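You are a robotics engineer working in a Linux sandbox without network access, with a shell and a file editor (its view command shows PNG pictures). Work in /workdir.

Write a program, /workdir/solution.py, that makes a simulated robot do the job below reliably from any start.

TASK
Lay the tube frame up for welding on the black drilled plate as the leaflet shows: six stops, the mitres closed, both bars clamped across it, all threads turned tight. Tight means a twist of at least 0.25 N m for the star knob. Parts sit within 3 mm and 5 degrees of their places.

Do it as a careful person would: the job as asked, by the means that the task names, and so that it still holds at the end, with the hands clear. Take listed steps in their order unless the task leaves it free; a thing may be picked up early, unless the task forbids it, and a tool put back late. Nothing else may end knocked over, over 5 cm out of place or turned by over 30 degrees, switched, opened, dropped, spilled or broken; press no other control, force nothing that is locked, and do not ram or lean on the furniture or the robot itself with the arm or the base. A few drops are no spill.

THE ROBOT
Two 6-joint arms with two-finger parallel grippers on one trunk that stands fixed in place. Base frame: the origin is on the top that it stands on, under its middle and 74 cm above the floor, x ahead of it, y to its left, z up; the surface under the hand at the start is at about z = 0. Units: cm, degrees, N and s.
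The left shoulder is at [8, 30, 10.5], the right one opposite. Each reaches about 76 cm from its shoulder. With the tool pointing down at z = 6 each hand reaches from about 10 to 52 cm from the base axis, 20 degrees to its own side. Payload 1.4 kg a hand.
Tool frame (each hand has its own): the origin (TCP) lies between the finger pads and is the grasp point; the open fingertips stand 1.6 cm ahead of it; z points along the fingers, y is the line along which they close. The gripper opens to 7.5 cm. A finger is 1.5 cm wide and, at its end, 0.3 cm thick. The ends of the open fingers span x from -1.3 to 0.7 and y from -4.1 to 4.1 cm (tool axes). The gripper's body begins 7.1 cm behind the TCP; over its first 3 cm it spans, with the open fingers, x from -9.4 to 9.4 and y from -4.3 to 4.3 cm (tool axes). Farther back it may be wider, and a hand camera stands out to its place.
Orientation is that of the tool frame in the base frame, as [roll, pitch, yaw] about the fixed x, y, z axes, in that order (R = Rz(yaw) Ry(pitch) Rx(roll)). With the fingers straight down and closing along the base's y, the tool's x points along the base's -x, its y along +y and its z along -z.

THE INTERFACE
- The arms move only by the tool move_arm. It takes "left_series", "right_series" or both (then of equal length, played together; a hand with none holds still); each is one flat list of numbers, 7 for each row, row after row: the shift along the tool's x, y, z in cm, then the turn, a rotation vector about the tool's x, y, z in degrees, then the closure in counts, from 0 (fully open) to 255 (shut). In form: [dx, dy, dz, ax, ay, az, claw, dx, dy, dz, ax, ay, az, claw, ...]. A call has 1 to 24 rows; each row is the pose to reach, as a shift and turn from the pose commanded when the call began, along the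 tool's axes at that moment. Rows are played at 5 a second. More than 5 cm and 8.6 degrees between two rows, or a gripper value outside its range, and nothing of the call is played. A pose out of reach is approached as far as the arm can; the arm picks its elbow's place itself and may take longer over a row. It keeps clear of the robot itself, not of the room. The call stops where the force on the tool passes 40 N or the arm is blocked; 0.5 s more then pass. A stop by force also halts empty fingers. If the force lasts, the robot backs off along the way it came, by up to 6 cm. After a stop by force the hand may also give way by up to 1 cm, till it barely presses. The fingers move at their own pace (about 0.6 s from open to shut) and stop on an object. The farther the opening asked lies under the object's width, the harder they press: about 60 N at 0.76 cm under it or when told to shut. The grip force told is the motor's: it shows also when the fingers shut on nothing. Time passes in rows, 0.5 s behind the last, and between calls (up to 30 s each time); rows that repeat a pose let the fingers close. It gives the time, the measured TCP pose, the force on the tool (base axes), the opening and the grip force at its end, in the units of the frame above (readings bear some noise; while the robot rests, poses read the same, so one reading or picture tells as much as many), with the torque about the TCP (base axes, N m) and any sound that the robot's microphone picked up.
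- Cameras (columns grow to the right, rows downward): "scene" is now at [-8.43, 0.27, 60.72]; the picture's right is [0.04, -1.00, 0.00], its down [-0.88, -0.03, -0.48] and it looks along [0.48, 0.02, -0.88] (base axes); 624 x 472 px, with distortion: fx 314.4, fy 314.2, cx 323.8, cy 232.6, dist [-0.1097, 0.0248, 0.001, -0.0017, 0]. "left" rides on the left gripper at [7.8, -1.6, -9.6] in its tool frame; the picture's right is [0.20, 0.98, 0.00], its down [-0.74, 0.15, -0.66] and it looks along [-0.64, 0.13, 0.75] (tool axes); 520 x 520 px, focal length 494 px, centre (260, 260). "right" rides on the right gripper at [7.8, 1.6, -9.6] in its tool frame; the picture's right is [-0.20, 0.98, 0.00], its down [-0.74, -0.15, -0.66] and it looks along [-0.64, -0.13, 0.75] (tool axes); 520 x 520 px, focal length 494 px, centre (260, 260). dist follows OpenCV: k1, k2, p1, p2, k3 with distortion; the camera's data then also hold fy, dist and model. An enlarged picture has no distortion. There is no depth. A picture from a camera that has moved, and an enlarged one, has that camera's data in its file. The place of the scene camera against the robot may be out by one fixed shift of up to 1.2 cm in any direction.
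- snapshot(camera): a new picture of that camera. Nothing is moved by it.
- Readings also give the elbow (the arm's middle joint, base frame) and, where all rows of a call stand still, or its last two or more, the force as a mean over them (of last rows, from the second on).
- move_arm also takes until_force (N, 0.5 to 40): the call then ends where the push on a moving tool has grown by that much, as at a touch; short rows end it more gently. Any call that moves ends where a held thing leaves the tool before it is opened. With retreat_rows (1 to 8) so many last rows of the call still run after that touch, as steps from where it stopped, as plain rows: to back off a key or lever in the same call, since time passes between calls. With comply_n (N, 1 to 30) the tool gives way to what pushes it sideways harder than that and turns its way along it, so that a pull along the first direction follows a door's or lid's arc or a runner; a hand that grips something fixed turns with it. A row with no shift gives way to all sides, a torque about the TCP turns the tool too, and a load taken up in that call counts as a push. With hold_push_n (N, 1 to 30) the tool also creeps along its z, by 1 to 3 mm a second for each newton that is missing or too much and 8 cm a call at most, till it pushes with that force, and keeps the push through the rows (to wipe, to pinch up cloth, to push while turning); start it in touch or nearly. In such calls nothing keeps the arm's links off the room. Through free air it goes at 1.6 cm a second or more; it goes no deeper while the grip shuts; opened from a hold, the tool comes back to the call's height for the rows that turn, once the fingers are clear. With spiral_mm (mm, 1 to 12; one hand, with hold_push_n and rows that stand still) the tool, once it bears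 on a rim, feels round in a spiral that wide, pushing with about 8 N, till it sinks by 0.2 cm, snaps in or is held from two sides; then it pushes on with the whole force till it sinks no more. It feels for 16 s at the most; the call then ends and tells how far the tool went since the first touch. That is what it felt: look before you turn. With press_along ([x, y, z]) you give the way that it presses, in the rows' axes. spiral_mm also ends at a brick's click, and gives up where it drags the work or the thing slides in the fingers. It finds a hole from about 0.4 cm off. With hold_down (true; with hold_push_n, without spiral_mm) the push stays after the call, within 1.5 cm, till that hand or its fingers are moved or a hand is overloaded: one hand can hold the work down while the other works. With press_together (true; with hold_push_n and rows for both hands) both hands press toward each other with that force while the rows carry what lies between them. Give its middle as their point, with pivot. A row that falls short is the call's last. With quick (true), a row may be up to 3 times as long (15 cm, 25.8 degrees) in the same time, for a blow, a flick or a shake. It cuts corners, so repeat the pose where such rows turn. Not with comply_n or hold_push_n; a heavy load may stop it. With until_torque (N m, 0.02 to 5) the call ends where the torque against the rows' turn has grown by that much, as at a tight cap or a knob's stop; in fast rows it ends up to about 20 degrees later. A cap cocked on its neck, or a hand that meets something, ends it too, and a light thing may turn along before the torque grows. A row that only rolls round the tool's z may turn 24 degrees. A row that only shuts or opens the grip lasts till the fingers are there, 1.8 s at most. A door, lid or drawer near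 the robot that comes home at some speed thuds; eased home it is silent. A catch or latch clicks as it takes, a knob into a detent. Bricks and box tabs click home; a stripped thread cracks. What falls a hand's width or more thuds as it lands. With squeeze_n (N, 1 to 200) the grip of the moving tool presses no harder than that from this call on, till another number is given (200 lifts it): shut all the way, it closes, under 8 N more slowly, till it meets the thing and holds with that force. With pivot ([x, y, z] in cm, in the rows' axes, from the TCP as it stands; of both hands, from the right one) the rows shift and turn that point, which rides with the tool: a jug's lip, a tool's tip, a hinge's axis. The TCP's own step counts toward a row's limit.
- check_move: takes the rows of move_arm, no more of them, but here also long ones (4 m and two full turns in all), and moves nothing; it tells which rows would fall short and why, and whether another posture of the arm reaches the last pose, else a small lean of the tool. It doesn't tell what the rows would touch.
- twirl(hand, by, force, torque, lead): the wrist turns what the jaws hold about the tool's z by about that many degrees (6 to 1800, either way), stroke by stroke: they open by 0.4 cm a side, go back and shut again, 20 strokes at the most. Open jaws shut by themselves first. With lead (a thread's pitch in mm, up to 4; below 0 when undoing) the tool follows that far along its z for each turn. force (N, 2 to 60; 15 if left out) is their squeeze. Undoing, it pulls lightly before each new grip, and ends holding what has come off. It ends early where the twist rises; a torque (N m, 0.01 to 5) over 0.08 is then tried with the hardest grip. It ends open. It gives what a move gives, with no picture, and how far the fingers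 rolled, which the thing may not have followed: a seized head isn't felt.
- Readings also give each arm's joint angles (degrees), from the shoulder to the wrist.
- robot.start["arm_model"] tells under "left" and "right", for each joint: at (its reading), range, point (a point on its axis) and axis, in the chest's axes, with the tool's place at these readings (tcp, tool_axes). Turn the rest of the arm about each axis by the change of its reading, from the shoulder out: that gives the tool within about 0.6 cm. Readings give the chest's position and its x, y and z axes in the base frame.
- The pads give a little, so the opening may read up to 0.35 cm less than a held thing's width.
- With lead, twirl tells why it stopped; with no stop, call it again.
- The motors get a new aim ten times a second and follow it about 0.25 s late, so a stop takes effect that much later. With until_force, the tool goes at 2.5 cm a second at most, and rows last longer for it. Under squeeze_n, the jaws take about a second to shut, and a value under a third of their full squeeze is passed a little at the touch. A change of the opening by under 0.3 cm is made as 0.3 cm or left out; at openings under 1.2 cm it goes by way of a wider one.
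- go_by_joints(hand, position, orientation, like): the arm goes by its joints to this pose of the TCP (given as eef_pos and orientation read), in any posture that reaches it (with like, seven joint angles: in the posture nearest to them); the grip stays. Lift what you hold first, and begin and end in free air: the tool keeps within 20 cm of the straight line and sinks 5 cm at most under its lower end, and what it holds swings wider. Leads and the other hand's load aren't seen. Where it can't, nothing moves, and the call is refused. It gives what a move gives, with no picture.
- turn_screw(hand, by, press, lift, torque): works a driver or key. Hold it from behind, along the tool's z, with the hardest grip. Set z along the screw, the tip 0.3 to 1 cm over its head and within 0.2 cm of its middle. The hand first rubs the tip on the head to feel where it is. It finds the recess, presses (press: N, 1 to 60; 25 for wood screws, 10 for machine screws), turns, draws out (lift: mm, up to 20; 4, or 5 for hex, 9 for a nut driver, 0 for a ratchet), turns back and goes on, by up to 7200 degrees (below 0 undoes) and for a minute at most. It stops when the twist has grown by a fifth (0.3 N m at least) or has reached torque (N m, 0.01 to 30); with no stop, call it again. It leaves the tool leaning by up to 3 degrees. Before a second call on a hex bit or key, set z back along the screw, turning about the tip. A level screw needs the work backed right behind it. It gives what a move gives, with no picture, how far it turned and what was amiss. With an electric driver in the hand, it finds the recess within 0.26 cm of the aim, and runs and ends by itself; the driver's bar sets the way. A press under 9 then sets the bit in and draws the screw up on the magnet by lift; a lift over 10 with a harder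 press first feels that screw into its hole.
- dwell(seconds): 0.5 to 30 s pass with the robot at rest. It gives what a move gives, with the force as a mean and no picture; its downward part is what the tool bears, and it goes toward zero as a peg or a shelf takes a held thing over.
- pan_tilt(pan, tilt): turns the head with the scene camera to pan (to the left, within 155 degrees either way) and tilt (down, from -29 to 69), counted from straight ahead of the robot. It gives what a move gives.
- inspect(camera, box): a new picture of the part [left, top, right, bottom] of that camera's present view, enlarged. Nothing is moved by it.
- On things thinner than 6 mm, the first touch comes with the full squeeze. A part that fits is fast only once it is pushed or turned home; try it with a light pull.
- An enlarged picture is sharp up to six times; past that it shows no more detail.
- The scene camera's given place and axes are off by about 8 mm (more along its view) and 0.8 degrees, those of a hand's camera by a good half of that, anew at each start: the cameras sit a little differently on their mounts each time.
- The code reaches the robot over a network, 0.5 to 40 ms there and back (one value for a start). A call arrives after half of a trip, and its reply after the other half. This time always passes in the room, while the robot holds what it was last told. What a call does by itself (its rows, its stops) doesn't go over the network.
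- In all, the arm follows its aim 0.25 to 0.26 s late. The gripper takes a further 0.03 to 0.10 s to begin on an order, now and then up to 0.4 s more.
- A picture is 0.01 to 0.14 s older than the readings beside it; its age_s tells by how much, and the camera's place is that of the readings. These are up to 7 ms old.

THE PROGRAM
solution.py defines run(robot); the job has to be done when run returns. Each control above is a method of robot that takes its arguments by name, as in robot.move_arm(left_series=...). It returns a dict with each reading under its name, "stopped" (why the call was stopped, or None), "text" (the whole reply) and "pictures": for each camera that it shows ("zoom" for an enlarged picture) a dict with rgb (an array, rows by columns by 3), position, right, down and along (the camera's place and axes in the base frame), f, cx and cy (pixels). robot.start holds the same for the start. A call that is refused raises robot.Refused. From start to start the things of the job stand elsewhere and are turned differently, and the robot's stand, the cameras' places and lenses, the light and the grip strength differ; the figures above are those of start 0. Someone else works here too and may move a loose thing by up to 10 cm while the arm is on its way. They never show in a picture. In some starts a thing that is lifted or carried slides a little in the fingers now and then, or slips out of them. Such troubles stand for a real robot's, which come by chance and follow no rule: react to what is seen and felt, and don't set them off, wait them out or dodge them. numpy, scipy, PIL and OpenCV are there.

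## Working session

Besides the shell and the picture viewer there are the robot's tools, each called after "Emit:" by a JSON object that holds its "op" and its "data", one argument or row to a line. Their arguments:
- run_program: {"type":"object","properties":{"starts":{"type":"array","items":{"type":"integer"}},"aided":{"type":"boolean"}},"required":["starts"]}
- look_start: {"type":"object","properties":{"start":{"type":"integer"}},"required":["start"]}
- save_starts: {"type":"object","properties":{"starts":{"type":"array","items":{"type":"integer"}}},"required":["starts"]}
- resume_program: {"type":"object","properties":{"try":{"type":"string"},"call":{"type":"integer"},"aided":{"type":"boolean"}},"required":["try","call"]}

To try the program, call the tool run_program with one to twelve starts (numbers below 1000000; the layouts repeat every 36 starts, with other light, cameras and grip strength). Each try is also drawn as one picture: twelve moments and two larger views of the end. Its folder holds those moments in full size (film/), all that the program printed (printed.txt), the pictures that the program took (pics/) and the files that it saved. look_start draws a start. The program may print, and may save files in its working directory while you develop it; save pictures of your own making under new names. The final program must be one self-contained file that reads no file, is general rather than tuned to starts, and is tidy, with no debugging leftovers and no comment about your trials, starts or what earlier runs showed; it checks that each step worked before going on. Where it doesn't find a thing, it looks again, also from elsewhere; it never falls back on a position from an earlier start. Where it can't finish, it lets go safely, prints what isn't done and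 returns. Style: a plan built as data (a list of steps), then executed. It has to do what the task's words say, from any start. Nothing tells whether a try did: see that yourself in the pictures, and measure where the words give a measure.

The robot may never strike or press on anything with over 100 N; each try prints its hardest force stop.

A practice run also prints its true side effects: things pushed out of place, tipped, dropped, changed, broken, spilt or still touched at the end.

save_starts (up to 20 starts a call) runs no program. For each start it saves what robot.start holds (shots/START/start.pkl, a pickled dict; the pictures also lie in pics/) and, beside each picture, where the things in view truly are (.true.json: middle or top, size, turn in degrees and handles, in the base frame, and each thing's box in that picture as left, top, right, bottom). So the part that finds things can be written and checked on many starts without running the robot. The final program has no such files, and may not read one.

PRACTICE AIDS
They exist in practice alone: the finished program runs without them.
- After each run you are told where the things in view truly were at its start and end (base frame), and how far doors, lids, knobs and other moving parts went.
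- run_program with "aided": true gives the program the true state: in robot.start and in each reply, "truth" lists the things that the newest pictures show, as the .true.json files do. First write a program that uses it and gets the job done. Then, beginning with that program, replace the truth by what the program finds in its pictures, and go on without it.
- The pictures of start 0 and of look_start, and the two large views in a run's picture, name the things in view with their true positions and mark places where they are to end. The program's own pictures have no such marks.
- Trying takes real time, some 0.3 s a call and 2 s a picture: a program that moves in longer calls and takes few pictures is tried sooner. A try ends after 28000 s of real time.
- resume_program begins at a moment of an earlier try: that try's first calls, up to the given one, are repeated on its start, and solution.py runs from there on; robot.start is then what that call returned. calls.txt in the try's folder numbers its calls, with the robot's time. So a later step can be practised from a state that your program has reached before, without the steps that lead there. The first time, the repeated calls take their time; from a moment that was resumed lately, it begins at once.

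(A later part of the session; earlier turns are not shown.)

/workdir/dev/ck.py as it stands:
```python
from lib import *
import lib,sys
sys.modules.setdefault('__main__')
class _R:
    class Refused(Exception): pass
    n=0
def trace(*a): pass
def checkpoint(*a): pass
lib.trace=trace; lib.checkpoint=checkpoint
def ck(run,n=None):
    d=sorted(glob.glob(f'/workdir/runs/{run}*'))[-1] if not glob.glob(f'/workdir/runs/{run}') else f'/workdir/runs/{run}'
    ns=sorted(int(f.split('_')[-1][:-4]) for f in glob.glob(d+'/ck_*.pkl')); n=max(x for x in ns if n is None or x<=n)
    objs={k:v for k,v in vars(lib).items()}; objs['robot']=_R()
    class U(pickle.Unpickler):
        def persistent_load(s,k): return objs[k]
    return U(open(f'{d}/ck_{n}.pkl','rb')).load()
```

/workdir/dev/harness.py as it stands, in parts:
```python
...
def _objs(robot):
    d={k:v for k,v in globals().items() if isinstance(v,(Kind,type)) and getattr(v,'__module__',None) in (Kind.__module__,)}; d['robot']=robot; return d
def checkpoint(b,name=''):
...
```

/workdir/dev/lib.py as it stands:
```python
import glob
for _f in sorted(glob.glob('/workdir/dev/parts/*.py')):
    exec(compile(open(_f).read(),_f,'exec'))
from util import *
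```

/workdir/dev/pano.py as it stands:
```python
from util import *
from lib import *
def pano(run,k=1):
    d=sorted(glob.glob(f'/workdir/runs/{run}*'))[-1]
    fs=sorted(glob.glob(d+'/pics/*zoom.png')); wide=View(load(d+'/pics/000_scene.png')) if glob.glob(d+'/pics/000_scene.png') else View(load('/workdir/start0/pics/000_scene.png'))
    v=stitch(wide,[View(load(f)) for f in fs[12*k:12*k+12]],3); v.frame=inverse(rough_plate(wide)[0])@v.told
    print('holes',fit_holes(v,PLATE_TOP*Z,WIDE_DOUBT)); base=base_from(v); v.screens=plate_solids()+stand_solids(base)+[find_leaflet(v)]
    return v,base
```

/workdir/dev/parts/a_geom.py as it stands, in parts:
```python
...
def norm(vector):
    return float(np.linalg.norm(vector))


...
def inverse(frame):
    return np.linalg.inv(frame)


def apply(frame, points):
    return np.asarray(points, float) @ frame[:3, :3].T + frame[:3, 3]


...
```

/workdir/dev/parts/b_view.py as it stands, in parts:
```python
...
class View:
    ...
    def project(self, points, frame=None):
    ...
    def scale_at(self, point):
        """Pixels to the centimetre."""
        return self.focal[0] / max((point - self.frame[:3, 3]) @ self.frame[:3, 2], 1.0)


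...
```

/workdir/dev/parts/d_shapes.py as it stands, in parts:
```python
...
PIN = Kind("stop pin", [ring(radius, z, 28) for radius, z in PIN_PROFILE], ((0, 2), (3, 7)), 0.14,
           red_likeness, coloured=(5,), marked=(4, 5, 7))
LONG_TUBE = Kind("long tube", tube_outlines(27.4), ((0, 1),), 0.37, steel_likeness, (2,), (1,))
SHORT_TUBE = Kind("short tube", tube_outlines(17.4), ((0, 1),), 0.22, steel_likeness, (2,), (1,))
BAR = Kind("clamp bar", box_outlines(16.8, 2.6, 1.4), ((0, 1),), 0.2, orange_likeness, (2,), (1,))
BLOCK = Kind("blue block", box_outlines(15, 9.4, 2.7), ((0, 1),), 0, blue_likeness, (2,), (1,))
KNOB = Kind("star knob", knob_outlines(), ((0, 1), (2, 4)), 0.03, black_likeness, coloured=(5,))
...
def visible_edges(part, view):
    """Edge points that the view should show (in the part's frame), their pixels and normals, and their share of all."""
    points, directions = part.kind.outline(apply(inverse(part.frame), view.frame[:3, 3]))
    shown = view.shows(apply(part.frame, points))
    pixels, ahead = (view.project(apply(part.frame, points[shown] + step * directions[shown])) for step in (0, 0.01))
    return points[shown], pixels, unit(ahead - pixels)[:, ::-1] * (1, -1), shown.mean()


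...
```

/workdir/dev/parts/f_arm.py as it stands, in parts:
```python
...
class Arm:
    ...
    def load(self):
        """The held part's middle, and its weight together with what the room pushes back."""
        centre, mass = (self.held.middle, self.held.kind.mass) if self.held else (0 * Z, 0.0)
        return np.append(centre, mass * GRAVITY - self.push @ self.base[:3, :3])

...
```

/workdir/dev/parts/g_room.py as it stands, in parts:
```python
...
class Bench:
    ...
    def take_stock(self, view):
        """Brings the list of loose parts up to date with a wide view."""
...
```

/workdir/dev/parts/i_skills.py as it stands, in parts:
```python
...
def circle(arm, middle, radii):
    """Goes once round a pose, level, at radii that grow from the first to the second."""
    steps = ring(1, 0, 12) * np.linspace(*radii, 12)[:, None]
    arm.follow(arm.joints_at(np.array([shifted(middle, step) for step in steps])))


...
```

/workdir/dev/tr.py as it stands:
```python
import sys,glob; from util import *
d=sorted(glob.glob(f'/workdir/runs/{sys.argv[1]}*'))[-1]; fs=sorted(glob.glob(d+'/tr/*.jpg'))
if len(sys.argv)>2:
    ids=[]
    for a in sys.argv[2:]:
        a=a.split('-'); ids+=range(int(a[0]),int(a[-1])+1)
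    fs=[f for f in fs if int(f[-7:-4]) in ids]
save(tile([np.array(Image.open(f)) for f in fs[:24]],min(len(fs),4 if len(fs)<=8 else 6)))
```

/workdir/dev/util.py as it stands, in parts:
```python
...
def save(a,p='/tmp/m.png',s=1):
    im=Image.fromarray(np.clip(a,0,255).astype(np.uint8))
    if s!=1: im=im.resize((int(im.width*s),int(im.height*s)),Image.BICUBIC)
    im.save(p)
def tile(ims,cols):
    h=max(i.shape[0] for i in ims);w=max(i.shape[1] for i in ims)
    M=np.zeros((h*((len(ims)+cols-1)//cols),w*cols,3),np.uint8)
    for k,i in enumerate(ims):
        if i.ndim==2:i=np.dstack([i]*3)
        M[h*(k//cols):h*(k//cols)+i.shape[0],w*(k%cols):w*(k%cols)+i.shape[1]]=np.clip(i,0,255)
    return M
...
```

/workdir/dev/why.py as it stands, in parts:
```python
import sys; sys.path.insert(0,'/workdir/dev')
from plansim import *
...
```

Emit:
{"op": "run_program", "data": {
  "starts": [28,29,30,31,32,33,34,35],
  "aided": true
}}

```text
start 28: the program ran to its end; ended at 46 s after 30 calls; force stops 0; side effects: none; picture: runs/031_start28/film.png
truly, at the start (base frame, cm): stop pin middle [27.1, -23.9, 2.7], turned 158.0 degrees; stop pin middle [35.0, -42.7, 1.2], turned 5.0 degrees; stop pin middle [41.7, -29.9, 2.7], turned -26.0 degrees; stop pin middle [19.6, -9.0, 2.7], turned -141.0 degrees; stop pin middle [51.1, -10.5, 2.7], turned 57.0 degrees; long mitred tube middle [37.2, 20.0, 1.3], turned 172.0 degrees; long mitred tube middle [42.5, 30.0, 1.3], turned 17.0 degrees; short mitred tube middle [17.9, 8.1, 1.3], turned -87.0 degrees; short mitred tube middle [44.3, 48.5, 1.3], turned -170.0 degrees; orange clamp bar middle [21.0, -55.2, 0.7], turned -180.0 degrees; star knob middle [51.0, -34.2, 1.5], turned -49.0 degrees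; star knob middle [8.2, -7.6, 1.5], turned -65.0 degrees; frame leaflet middle [65.8, -11.3, 13.3], turned -91.0 degrees
truly, at the end (base frame, cm): stop pin middle [27.1, -23.9, 2.7], turned 158.0 degrees; stop pin middle [35.0, -42.7, 1.2], turned 5.0 degrees; stop pin middle [41.7, -29.9, 2.7], turned -26.0 degrees; stop pin middle [19.6, -9.0, 2.7], turned -141.0 degrees; stop pin middle [51.1, -10.5, 2.7], turned 57.0 degrees; stop pin middle [55.3, -43.7, 2.7], turned 39.0 degrees; long mitred tube middle [37.2, 20.0, 1.3], turned 172.0 degrees; long mitred tube middle [42.5, 30.0, 1.3], turned 17.0 degrees; short mitred tube middle [17.9, 8.1, 1.3], turned -87.0 degrees; short mitred tube middle [44.3, 48.5, 1.3], turned -170.0 degrees; orange clamp bar middle [19.6, -39.8, 0.7], turned -110.0 degrees; orange clamp bar middle [21.0, -55.2, 0.7], turned -180.0 degrees; star knob middle [51.0, -34.2, 1.5], turned -49.0 degrees; star knob middle [8.2, -7.6, 1.5], turned -65.0 degrees
164s cpu 50 [('insp', 24, 44, 0), ('go_b', 2, 20, 0), ('move', 4, 23, 90)]

start 29: the program ran to its end; ended at 47 s after 31 calls; force stops 0; side effects: none; picture: runs/031_start29/film.png
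truly, at the start (base frame, cm): stop pin middle [19.9, -42.8, 2.7], turned -97.0 degrees; stop pin middle [30.0, -58.3, 2.7], turned 165.0 degrees; stop pin middle [41.3, -27.8, 2.7], turned -25.0 degrees; stop pin middle [51.5, -54.2, 2.7], turned 161.0 degrees; stop pin middle [16.1, -31.5, 2.7], turned 92.0 degrees; stop pin middle [56.5, -44.8, 2.7], turned 99.0 degrees; long mitred tube middle [41.8, 14.9, 1.3], turned 1.0 degrees; long mitred tube middle [47.3, 22.3, 1.3], turned -1.0 degrees; short mitred tube middle [22.7, 24.8, 1.3], turned -34.0 degrees; short mitred tube middle [39.5, 42.6, 1.3], turned 100.0 degrees; orange clamp bar middle [40.1, -43.5, 0.7], turned -75.0 degrees; orange clamp bar middle [32.8, -50.3, 0.7], turned -91.0 degrees; star knob middle [17.7, -6.8, 1.5], turned -12.0 degrees; star knob middle [37.3, -58.5, 1.5], turned -73.0 degrees
truly, at the end (base frame, cm): stop pin middle [19.9, -42.8, 2.7], turned -97.0 degrees; stop pin middle [30.0, -58.3, 2.7], turned 165.0 degrees; stop pin middle [41.3, -27.8, 2.7], turned -25.0 degrees; stop pin middle [51.5, -54.2, 2.7], turned 161.0 degrees; stop pin middle [16.1, -31.5, 2.7], turned 92.0 degrees; stop pin middle [56.5, -44.8, 2.7], turned 99.0 degrees; long mitred tube middle [41.8, 14.9, 1.3], turned 1.0 degrees; long mitred tube middle [47.3, 22.3, 1.3], turned -1.0 degrees; short mitred tube middle [22.7, 24.8, 1.3], turned -34.0 degrees; short mitred tube middle [39.5, 42.6, 1.3], turned 100.0 degrees; orange clamp bar middle [40.1, -43.5, 0.7], turned -75.0 degrees; orange clamp bar middle [32.8, -50.3, 0.7], turned -91.0 degrees; star knob middle [17.7, -6.8, 1.5], turned -12.0 degrees; star knob middle [37.3, -58.5, 1.5], turned -73.0 degrees
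196s cpu 51 [('insp', 24, 47, 0), ('go_b', 2, 22, 0), ('move', 5, 22, 76)]

start 30: the program ran to its end; ended at 52 s after 32 calls; force stops 0; side effects: none; picture: runs/031_start30/film.png
truly, at the start (base frame, cm): stop pin middle [33.8, -8.6, 2.7], turned -105.0 degrees; stop pin middle [38.7, -11.7, 2.7], turned 13.0 degrees; stop pin middle [15.3, 4.8, 2.7], turned 46.0 degrees; stop pin middle [45.2, -18.4, 1.2], turned 88.0 degrees; stop pin middle [12.1, -0.7, 2.7], turned 42.0 degrees; stop pin middle [16.1, -9.8, 2.7], turned -52.0 degrees; long mitred tube middle [38.6, 40.2, 1.3], turned 1.0 degrees; long mitred tube middle [19.6, 46.9, 1.3], turned -176.0 degrees; short mitred tube middle [34.8, 66.4, 1.3], turned 156.0 degrees; short mitred tube middle [30.4, 55.0, 1.3], turned -159.0 degrees; orange clamp bar middle [28.3, -25.3, 0.7], turned -82.0 degrees; orange clamp bar middle [24.9, -38.1, 0.7], turned 31.0 degrees; star knob middle [47.9, -35.4, 1.5], turned -5.0 degrees; star knob middle [52.4, -26.4, 1.5], turned 22.0 degrees; frame leaflet middle [60.5, 13.4, 13.3], turned -86.0 degrees
truly, at the end (base frame, cm): stop pin middle [33.8, -8.6, 2.7], turned -105.0 degrees; stop pin middle [38.7, -11.7, 2.7], turned 13.0 degrees; stop pin middle [15.3, 4.8, 2.7], turned 46.0 degrees; stop pin middle [45.2, -18.4, 1.2], turned 88.0 degrees; stop pin middle [12.1, -0.7, 2.7], turned 42.0 degrees; stop pin middle [16.1, -9.8, 2.7], turned -52.0 degrees; long mitred tube middle [38.6, 40.2, 1.3], turned 1.0 degrees; long mitred tube middle [19.6, 46.9, 1.3], turned -176.0 degrees; short mitred tube middle [34.8, 66.4, 1.3], turned 156.0 degrees; short mitred tube middle [30.4, 55.0, 1.3], turned -159.0 degrees;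 orange clamp bar middle [28.3, -25.3, 0.7], turned -82.0 degrees; orange clamp bar middle [24.9, -38.1, 0.7], turned 31.0 degrees; star knob middle [47.9, -35.4, 1.5], turned -5.0 degrees; star knob middle [52.4, -26.4, 1.5], turned 22.0 degrees
207s cpu 56 [('insp', 24, 40, 0), ('go_b', 2, 22, 0), ('move', 6, 23, 92)]

start 31: the program ran to its end; ended at 50 s after 31 calls; force stops 0; side effects: none; picture: runs/031_start31/film.png
truly, at the start (base frame, cm): stop pin middle [50.4, -32.8, 2.7], turned 164.0 degrees; stop pin middle [25.5, -46.0, 2.7], turned -69.0 degrees; stop pin middle [14.4, -12.3, 2.7], turned -106.0 degrees; stop pin middle [51.0, -10.5, 2.7], turned 80.0 degrees; stop pin middle [59.5, -38.4, 2.7], turned 116.0 degrees; stop pin middle [44.5, -43.5, 2.7], turned -150.0 degrees; long mitred tube middle [28.5, 19.5, 1.3], turned -173.0 degrees; long mitred tube middle [42.8, 28.7, 1.3], turned -9.0 degrees; short mitred tube middle [38.5, 37.4, 1.3], turned -6.0 degrees; short mitred tube middle [19.3, 49.0, 1.3], turned -35.0 degrees; orange clamp bar middle [17.3, -35.4, 0.7], turned 20.0 degrees; orange clamp bar middle [37.6, -50.8, 0.7], turned -16.0 degrees; star knob middle [46.5, -26.5, 1.5], turned -142.0 degrees; star knob middle [42.3, -34.7, 1.5], turned 126.0 degrees; frame leaflet middle [66.3, -6.8, 13.3], turned -93.0 degrees
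truly, at the end (base frame, cm): stop pin middle [50.4, -32.8, 2.7], turned 164.0 degrees; stop pin middle [25.5, -46.0, 2.7], turned -69.0 degrees; stop pin middle [14.4, -12.3, 2.7], turned -106.0 degrees; stop pin middle [51.0, -10.5, 2.7], turned 80.0 degrees; stop pin middle [59.5, -38.4, 2.7], turned 116.0 degrees; stop pin middle [44.5, -43.5, 2.7], turned -150.0 degrees; long mitred tube middle [28.5, 19.5, 1.3], turned -173.0 degrees; long mitred tube middle [42.8, 28.7, 1.3], turned -9.0 degrees; short mitred tube middle [38.5, 37.4, 1.3], turned -6.0 degrees; short mitred tube middle [19.3, 49.0, 1.3], turned -35.0 degrees; orange clamp bar middle [17.3, -35.4, 0.7], turned 20.0 degrees; orange clamp bar middle [37.6, -50.8, 0.7], turned -16.0 degrees; star knob middle [46.5, -26.5, 1.5], turned -142.0 degrees; star knob middle [42.3, -34.7, 1.5], turned 126.0 degrees
211s cpu 58 [('insp', 24, 42, 0), ('go_b', 2, 23, 0), ('move', 5, 20, 80)]

start 32: the program ran to its end; ended at 45 s after 30 calls; force stops 0; side effects: none; picture: runs/031_start32/film.png
truly, at the start (base frame, cm): stop pin middle [10.3, 15.8, 2.7], turned 102.0 degrees; stop pin middle [15.8, -9.5, 2.7], turned 116.0 degrees; stop pin middle [37.7, -19.4, 2.7], turned -13.0 degrees; stop pin middle [45.3, 6.1, 2.7], turned 113.0 degrees; stop pin middle [16.7, -30.1, 2.7], turned -70.0 degrees; stop pin middle [44.2, -13.9, 2.7], turned 35.0 degrees; long mitred tube middle [34.9, 32.1, 1.3], turned 0.0 degrees; long mitred tube middle [27.9, 37.9, 1.3], turned 1.0 degrees; short mitred tube middle [30.1, 42.5, 1.3], turned 0.0 degrees; short mitred tube middle [28.2, 53.0, 1.3], turned -10.0 degrees; orange clamp bar middle [29.5, -33.9, 0.7], turned 84.0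 degrees; orange clamp bar middle [34.4, -45.9, 0.7], turned 99.0 degrees; star knob middle [44.8, -23.4, 1.5], turned 109.0 degrees; star knob middle [44.7, -37.1, 1.5], turned 35.0 degrees; frame leaflet middle [59.2, 3.5, 13.3], turned -87.0 degrees
truly, at the end (base frame, cm): stop pin middle [10.3, 15.8, 2.7], turned 102.0 degrees; stop pin middle [15.8, -9.5, 2.7], turned 116.0 degrees; stop pin middle [37.7, -19.4, 2.7], turned -13.0 degrees; stop pin middle [45.3, 6.1, 2.7], turned 113.0 degrees; stop pin middle [16.7, -30.1, 2.7], turned -70.0 degrees; stop pin middle [44.2, -13.9, 2.7], turned 35.0 degrees; long mitred tube middle [34.9, 32.1, 1.3], turned 0.0 degrees; long mitred tube middle [27.9, 37.9, 1.3], turned 1.0 degrees; short mitred tube middle [30.1, 42.5, 1.3], turned 0.0 degrees; short mitred tube middle [28.2, 53.0, 1.3], turned -10.0 degrees; orange clamp bar middle [29.5, -33.9, 0.7], turned 84.0 degrees; orange clamp bar middle [34.4, -45.9, 0.7], turned 99.0 degrees; star knob middle [44.8, -23.4, 1.5], turned 109.0 degrees; star knob middle [44.7, -37.1, 1.5], turned 35.0 degrees
185s cpu 47 [('insp', 24, 47, 0), ('go_b', 2, 20, 0), ('move', 4, 25, 90)]

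start 33: the program ran to its end; ended at 49 s after 30 calls; force stops 0; side effects: none; picture: runs/031_start33/film.png
truly, at the start (base frame, cm): stop pin middle [2.1, -16.6, 2.7], turned -102.0 degrees; stop pin middle [46.2, -24.8, 2.7], turned 2.0 degrees; stop pin middle [52.7, -21.6, 2.7], turned 1.0 degrees; stop pin middle [50.6, -12.0, 2.7], turned -43.0 degrees; stop pin middle [48.8, -40.2, 2.7], turned -40.0 degrees; stop pin middle [15.7, -20.4, 2.7], turned -166.0 degrees; long mitred tube middle [37.2, 25.6, 1.3], turned -2.0 degrees; long mitred tube middle [37.5, 32.0, 1.3], turned 1.0 degrees; short mitred tube middle [27.9, 39.1, 1.3], turned 12.0 degrees; short mitred tube middle [47.0, 48.7, 1.3], turned -67.0 degrees; orange clamp bar middle [31.5, -35.2, 0.7], turned -89.0 degrees; orange clamp bar middle [30.7, -47.6, 0.7], turned 161.0 degrees; star knob middle [44.4, -34.6, 1.5], turned 80.0 degrees; star knob middle [12.0, -13.6, 1.5], turned -122.0 degrees; frame leaflet middle [66.7, -1.6, 13.3], turned -88.0 degrees
truly, at the end (base frame, cm): stop pin middle [2.1, -16.6, 2.7], turned -102.0 degrees; stop pin middle [46.2, -24.8, 2.7], turned 2.0 degrees; stop pin middle [52.7, -21.6, 2.7], turned 1.0 degrees; stop pin middle [50.6, -12.0, 2.7], turned -43.0 degrees; stop pin middle [48.8, -40.2, 2.7], turned -40.0 degrees; stop pin middle [15.7, -20.4, 2.7], turned -166.0 degrees; long mitred tube middle [37.2, 25.6, 1.3], turned -2.0 degrees; long mitred tube middle [37.5, 32.0, 1.3], turned 1.0 degrees; short mitred tube middle [27.9, 39.1, 1.3], turned 12.0 degrees; short mitred tube middle [47.0, 48.7, 1.3], turned -67.0 degrees; orange clamp bar middle [31.5, -35.2, 0.7], turned -89.0 degrees; orange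 clamp bar middle [30.7, -47.6, 0.7], turned 161.0 degrees; star knob middle [44.4, -34.6, 1.5], turned 80.0 degrees; star knob middle [12.0, -13.6, 1.5], turned -122.0 degrees
211s cpu 55 [('insp', 24, 47, 0), ('go_b', 2, 22, 0), ('move', 4, 24, 90)]

start 34: the program ran to its end; ended at 47 s after 29 calls; force stops 0; side effects: none; picture: runs/031_start34/film.png
truly, at the start (base frame, cm): stop pin middle [14.9, -75.4, 2.7], turned 24.0 degrees; stop pin middle [45.3, -56.9, 2.7], turned 8.0 degrees; stop pin middle [39.8, -50.5, 2.7], turned -68.0 degrees; stop pin middle [15.3, -65.2, 2.7], turned 130.0 degrees; stop pin middle [27.6, -76.1, 2.7], turned 20.0 degrees; stop pin middle [47.1, -70.2, 2.7], turned -179.0 degrees; long mitred tube middle [31.2, -6.7, 1.3], turned 7.0 degrees; long mitred tube middle [36.6, 1.5, 1.3], turned 1.0 degrees; short mitred tube middle [20.4, 12.9, 1.3], turned -177.0 degrees; short mitred tube middle [40.5, 13.7, 1.3], turned -13.0 degrees; orange clamp bar middle [29.9, -68.5, 0.7], turned 99.0 degrees; orange clamp bar middle [55.0, -54.5, 0.7], turned 35.0 degrees; star knob middle [38.5, -76.7, 1.5], turned -25.0 degrees; star knob middle [43.7, -62.5, 1.5], turned -68.0 degrees
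truly, at the end (base frame, cm): stop pin middle [14.9, -75.4, 2.7], turned 24.0 degrees; stop pin middle [45.3, -56.9, 2.7], turned 8.0 degrees; stop pin middle [39.8, -50.5, 2.7], turned -68.0 degrees; stop pin middle [15.3, -65.2, 2.7], turned 130.0 degrees; stop pin middle [27.6, -76.1, 2.7], turned 20.0 degrees; stop pin middle [47.1, -70.2, 2.7], turned -179.0 degrees; long mitred tube middle [31.2, -6.7, 1.3], turned 7.0 degrees; long mitred tube middle [36.6, 1.5, 1.3], turned 1.0 degrees; short mitred tube middle [20.4, 12.9, 1.3], turned -177.0 degrees; short mitred tube middle [40.5, 13.7, 1.3], turned -13.0 degrees; orange clamp bar middle [29.9, -68.5, 0.7], turned 99.0 degrees; orange clamp bar middle [55.0, -54.5, 0.7], turned 35.0 degrees; star knob middle [38.5, -76.7, 1.5], turned -25.0 degrees; star knob middle [43.7, -62.5, 1.5], turned -68.0 degrees
210s cpu 60 [('insp', 24, 41, 0), ('go_b', 2, 23, 0), ('move', 3, 17, 69)]

start 35: the program ran to its end; ended at 47 s after 31 calls; force stops 0; side effects: none; picture: runs/031_start35/film.png
truly, at the start (base frame, cm): stop pin middle [20.6, -4.9, 2.7], turned -48.0 degrees; stop pin middle [34.1, -30.5, 2.7], turned 72.0 degrees; stop pin middle [14.2, -4.8, 2.7], turned 98.0 degrees; stop pin middle [29.6, -30.2, 2.7], turned -77.0 degrees; stop pin middle [12.3, -19.8, 2.7], turned -123.0 degrees; stop pin middle [9.6, -11.1, 2.7], turned -70.0 degrees; long mitred tube middle [37.1, 33.8, 1.3], turned 5.0 degrees; long mitred tube middle [38.8, 39.4, 1.3], turned 0.0 degrees; short mitred tube middle [21.1, 56.6, 1.3], turned 62.0 degrees; short mitred tube middle [48.5, 54.0, 1.3], turned 141.0 degrees; orange clamp bar middle [33.4, -23.7, 0.7], turned -85.0 degrees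; orange clamp bar middle [53.3, -32.3, 0.7], turned 168.0 degrees; star knob middle [30.9, -41.1, 1.5], turned 4.0 degrees; star knob middle [45.5, -17.2, 1.5], turned -121.0 degrees; frame leaflet middle [65.8, 9.2, 13.3], turned -95.0 degrees
truly, at the end (base frame, cm): stop pin middle [20.6, -4.9, 2.7], turned -48.0 degrees; stop pin middle [34.1, -30.5, 2.7], turned 72.0 degrees; stop pin middle [14.2, -4.8, 2.7], turned 98.0 degrees; stop pin middle [29.6, -30.2, 2.7], turned -77.0 degrees; stop pin middle [12.3, -19.8, 2.7], turned -123.0 degrees; stop pin middle [9.6, -11.1, 2.7], turned -70.0 degrees; long mitred tube middle [37.1, 33.8, 1.3], turned 5.0 degrees; long mitred tube middle [38.8, 39.4, 1.3], turned 0.0 degrees; short mitred tube middle [21.1, 56.6, 1.3], turned 62.0 degrees; short mitred tube middle [48.5, 54.0, 1.3], turned 141.0 degrees; orange clamp bar middle [33.4, -23.7, 0.7], turned -85.0 degrees; orange clamp bar middle [53.3, -32.3, 0.7], turned 168.0 degrees; star knob middle [30.9, -41.1, 1.5], turned 4.0 degrees; star knob middle [45.5, -17.2, 1.5], turned -121.0 degrees
193s cpu 47 [('insp', 24, 42, 0), ('go_b', 2, 20, 0), ('move', 5, 21, 91)]
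```

```bash
cd /workdir/dev; mkdir -p /workdir/dev/b; cat > fb.py <<'EOF'
import sys,re,ast; sys.path.insert(0,'/workdir/dev')
from ck import *
from pano import pano
import io,contextlib
NAME={'stop p':PIN,'long m':LONG_TUBE,'short ':SHORT_TUBE,'orange':BAR,'star k':KNOB}
def run_of(s): return sorted(glob.glob(f'/workdir/runs/0[23][0189]_start{s}'))[-1].split('/')[-1]
def first_ck(r):
    ns=sorted(int(f.split('_')[-1][:-4]) for f in glob.glob(f'/workdir/runs/{r}/ck_*.pkl')); return ck(r,ns[0])
def truth(r):
    T=[ast.literal_eval(l.split('truth ',1)[1]) for l in open(f'/workdir/runs/{r}/trace.txt') if '] truth ' in l][:2]; out=[]
    for t in T[0]+T[1]:
        if t[0] in NAME and t[1:4] not in [o[1:4] for o in out]: out.append(t)
    for cam in ('scene','left','right'):
        f=f"/workdir/shots/{r.split('start')[1]}/pics/000_{cam}.true.json"
        for x in json.load(open(f))['things'] if glob.glob(f) else []:
            t=(x['name'][:6],*x['centre'],x['yaw'],x.get('tilt'))
            if t[0] in NAME and t[1:4] not in [o[1:4] for o in out]: out.append(t)
    return out
def view_of(r,b):
    with contextlib.redirect_stdout(io.StringIO()): v,_=pano(r,1)
    return v
def report(s,b,T):
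    left=list(b.loose); out=f'{s}: n={len(T)} '; errs=[]
    for t in T:
        c=[p for p in left if p.kind is NAME[t[0]] and norm(apply(inverse(b.base),p.middle)-t[1:4])<2]
        if not c: out+=f' MISS{t}'; continue
        p=c[0]; left.remove(p); errs.append(norm(apply(inverse(b.base),p.middle)-t[1:4]))
        if t[5] or p.tilt>3 or p.merit<0.6: out+=f' [{t[0]} {t[1:3]} tilt {t[5]}/{p.tilt:.0f} m{p.merit:.2f}]'
    for p in left:
        if p.kind is not BLOCK: out+=f' EXTRA({p.kind.name},{apply(inverse(b.base),p.middle).round(1)},{p.merit:.2f})'
    if not any(p.kind is BLOCK for p in b.loose): out+=' NOBLOCK'
    print(out,f'err {max(errs):.2f}',flush=True)
if __name__=='__main__':
    redo=sys.argv[1]=='redo'
    for s in (map(int,sys.argv[2:]) if sys.argv[2:] else range(36)):
        r=run_of(s); b=first_ck(r); b.dice=np.random.default_rng(0)
        if redo or r.startswith('028'): b.take_stock(view_of(r,b))
        report(s,b,truth(r)); objs={id(v):k for k,v in vars(lib).items() if isinstance(v,(Kind,type)) and getattr(v,'__module__',None)=='lib'}; objs[id(b.robot)]='robot'
        class P(pickle.Pickler):
            def persistent_id(s,o): return objs.get(id(o))
        b.head.wide.__dict__={k:v for k,v in b.head.wide.__dict__.items() if k not in ('colour','grey','shade')}
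        P(open(f'/workdir/dev/b/{s}.pkl','wb')).dump(b)
EOF
cat >> ck.py <<'EOF'
def bench(s):
    objs={k:v for k,v in vars(lib).items()}; objs['robot']=_R()
    class U(pickle.Unpickler):
        def persistent_load(s,k): return objs[k]
    return U(open(f'/workdir/dev/b/{s}.pkl','rb')).load()
EOF
export OMP_NUM_THREADS=1 OPENBLAS_NUM_THREADS=1; (python3 fb.py keep 0 1 2 4 5 > /tmp/f1.txt 2>&1 &); python3 fb.py keep 3 $(seq 6 35) ; cat /tmp/f1.txt
```

```text
3: n=14  [stop p (14.6, -32.6) tilt 90/90 m0.84] [orange (16.8, -47.1) tilt 0/0 m0.44] err 1.52
6: n=13  EXTRA(stop pin,[ 33.8 -46.6   2.7],0.86) err 1.05
7: n=14  err 0.42
8: n=14  err 1.49
9: n=14  [stop p (35.4, -29.5) tilt 24/24 m0.85] err 1.05
10: n=13  EXTRA(short tube,[48.  56.7  1.2],0.82) err 0.60
11: n=13  EXTRA(stop pin,[ 40.5 -83.2   2.7],0.80) err 0.61
12: n=13  EXTRA(stop pin,[ 16.4 -51.2   2.7],0.85) err 1.10
13: n=13  MISS('stop p', 55.8, -55.9, 2.7, 77.0, 0) MISS('star k', 45.6, -50.7, 1.5, -39.0, 0) EXTRA(stop pin,[ 26.8 -47.1   5. ],0.88) EXTRA(stop pin,[ 17.9 -58.8   2.7],0.85) EXTRA(star knob,[ 32.4 -49.1   1.5],0.55) err 1.24
14: n=13  [stop p (22.8, -18.7) tilt 27/22 m0.68] EXTRA(stop pin,[ 28.1 -48.    2.7],0.81) err 1.24
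15: n=14  err 1.28
16: n=14  MISS('stop p', 50.0, -24.5, 2.7, -173.0, 0) EXTRA(stop pin,[ 48.6 -22.8   5. ],0.74) err 1.52
17: n=13  [stop p (42.9, -38.1) tilt 90/90 m0.58] MISS('star k', 25.6, -38.5, 1.5, -107.0, 0) EXTRA(star knob,[ 44.4 -59.2   1.5],0.99) err 1.43
18: n=11  [stop p (15.8, -15.2) tilt 90/90 m0.67] EXTRA(star knob,[ 26.3 -44.3   1.5],0.98) EXTRA(stop pin,[ 33.7 -53.8   2.7],0.84) EXTRA(short tube,[30.7 48.7  1.2],0.73) err 1.28
19: n=14  MISS('stop p', 63.6, -33.3, 2.7, 97.0, 0) MISS('short ', 37.0, 27.6, 1.3, 2.0, 0) MISS('short ', 46.3, 41.1, 1.3, -172.0, 0) EXTRA(short tube,[47.7 39.4  1.2],0.96) EXTRA(short tube,[38.3 26.   1.2],0.91) EXTRA(stop pin,[ 64.2 -35.3   2.7],0.76) err 1.97
20: n=12  [stop p (19.2, -23.5) tilt 22/22 m0.85] [orange (41.8, -38.4) tilt 0/0 m0.33] EXTRA(stop pin,[ 20.5 -45.4   2.7],0.86) EXTRA(stop pin,[ 27.4 -44.5   2.7],0.82) err 0.83
21: n=13  EXTRA(stop pin,[ 31.3 -68.2   2.7],0.80) err 0.82
22: n=13  MISS('stop p', 48.9, -27.6, 2.7, 15.0, 0) [orange (13.5, -55.0) tilt 0/0 m0.57] EXTRA(star knob,[ 25.7 -81.6   1.5],0.92) EXTRA(stop pin,[ 25.1 -47.3   5. ],0.85) err 0.97
23: n=14  err 1.00
24: n=14  [stop p (14.1, -8.6) tilt 90/90 m0.72] err 1.41
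25: n=14  [star k (20.8, -80.1) tilt 0/0 m0.59] MISS('star k', 42.2, -58.3, 1.5, 14.0, 0) EXTRA(star knob,[ 29.4 -49.1   1.5],0.61) err 0.35
26: n=13  EXTRA(short tube,[27.5 49.7  1.2],0.79) err 1.12
27: n=14  err 0.99
28: n=12  [stop p (35.0, -42.7) tilt 90/90 m0.72] EXTRA(stop pin,[ 54.6 -44.7   2.7],0.84) EXTRA(clamp bar,[ 19.  -40.1   0.7],0.77) err 1.39
29: n=14  err 0.81
30: n=14  [stop p (33.8, -8.6) tilt 24/23 m0.87] [stop p (45.2, -18.4) tilt 90/90 m0.82] err 1.66
31: n=14  MISS('long m', 28.5, 19.5, 1.3, -173.0, 0) MISS('long m', 42.8, 28.7, 1.3, -9.0, 0) MISS('short ', 38.5, 37.4, 1.3, -6.0, 0) MISS('short ', 19.3, 49.0, 1.3, -35.0, 0) [orange (17.3, -35.4) tilt 0/0 m0.40] err 1.07
32: n=14  err 0.52
33: n=14  [stop p (2.1, -16.6) tilt 0/0 m0.51] err 0.61
34: n=14  err 0.99
35: n=14  err 0.62
0: n=13  [orange (8.0, -14.3) tilt 0/0 m0.53] EXTRA(star knob,[ 23.8 -43.    1.5],0.89) err 0.52
1: n=12  MISS('stop p', 37.6, -31.0, 2.7, 52.0, 0) MISS('stop p', 25.2, -24.8, 2.7, 71.0, 0) MISS('stop p', 60.4, -14.4, 2.7, -98.0, 0) MISS('stop p', 50.7, -24.4, 2.7, -55.0, 0) MISS('stop p', 60.5, -26.7, 2.7, 68.0, 0) MISS('long m', 37.8, 42.1, 1.3, -4.0, 0) MISS('short ', 35.7, 47.3, 1.3, -1.0, 0) MISS('orange', 12.6, -13.4, 0.7, 178.0, 0) MISS('orange', 25.2, -31.8, 0.7, -75.0, 0) MISS('star k', 51.2, -38.7, 1.5, -165.0, 0) MISS('star k', 52.5, -15.3, 1.5, -113.0, 0) EXTRA(clamp bar,[ 32.2 -25.2   0.7],1.00) EXTRA(clamp bar,[ 28.1 -29.8   0.7],0.98) EXTRA(long tube,[29.6 41.3  1.2],0.93) EXTRA(short tube,[39.5 62.5  1.2],0.89) EXTRA(star knob,[ 46.7 -11.7   1.5],0.86) EXTRA(short tube,[25.4 51.6  1.2],0.85) EXTRA(stop pin,[18.  10.7  2.7],0.84) EXTRA(stop pin,[ 29.5 -38.6   2.7],0.81) EXTRA(star knob,[ 9.5 -7.1  1.5],0.81) EXTRA(stop pin,[ 39.8 -34.2   2.7],0.78) EXTRA(stop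 pin,[ 52.4 -15.2   2.7],0.76) EXTRA(stop pin,[ 57.9 -11.    2.7],0.76) EXTRA(stop pin,[24.  -8.3  2.7],0.68) err 1.17
2: n=13  [stop p (7.0, -7.5) tilt 0/0 m0.51] EXTRA(stop pin,[ 29.2 -43.3   2.7],0.82) err 0.47
4: n=13  EXTRA(short tube,[39.4 54.9  1.2],0.91) err 0.78
5: n=14  err 0.81
```

```bash
cd /workdir/dev; sed -i "s#d=sorted(glob.glob(f'/workdir/runs/{run}\*'))\[-1\]#d=(glob.glob(f'/workdir/runs/{run}') or sorted(glob.glob(f'/workdir/runs/{run}*')))[-1]#" pano.py; sed -i "s#d=sorted(glob.glob(f'/workdir/runs/{sys.argv\[1\]}\*'))\[-1\]#d=(glob.glob(f'/workdir/runs/{sys.argv[1]}') or sorted(glob.glob(f'/workdir/runs/{sys.argv[1]}*')))[-1]#" tr.py; cat > crop.py <<'EOF'
import sys; sys.path.insert(0,'/workdir/dev')
from fb import *
ims=[]
for a in sys.argv[1:]:
    s,x,y,h=map(float,a.split(',')); s=int(s); b=bench(s); v=view_of(run_of(s),b); c=v.project(apply(b.base,(x,y,2))); im=v.rgb.copy(); z=400/(2*h*v.scale_at(apply(b.base,(x,y,2))))
    M=np.array([[z,0,200-z*c[0]],[0,z,200-z*c[1]]]); im=cv2.warpAffine(v.rgb,M,(400,400),flags=cv2.INTER_CUBIC); im=(255*(im/255)**0.8).astype(np.uint8)
    for p in b.loose:
        for q in visible_edges(p,v)[1]*z+M[:,2]: cv2.circle(im,(int(q[0]),int(q[1])),1,(0,255,0),-1)
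    cv2.putText(im,a,(3,14),0,0.5,(255,255,0),1); ims.append(im)
save(tile(ims,min(4,len(ims))))
EOF
python3 crop.py 31,33,30,28 13,42,-52,20 17,34,-40,14 25,36,-53,14 20,41,-38,12 3,16,-40,14 22,48,-28,10 16,50,-24,8
```

```text
(no output)
```

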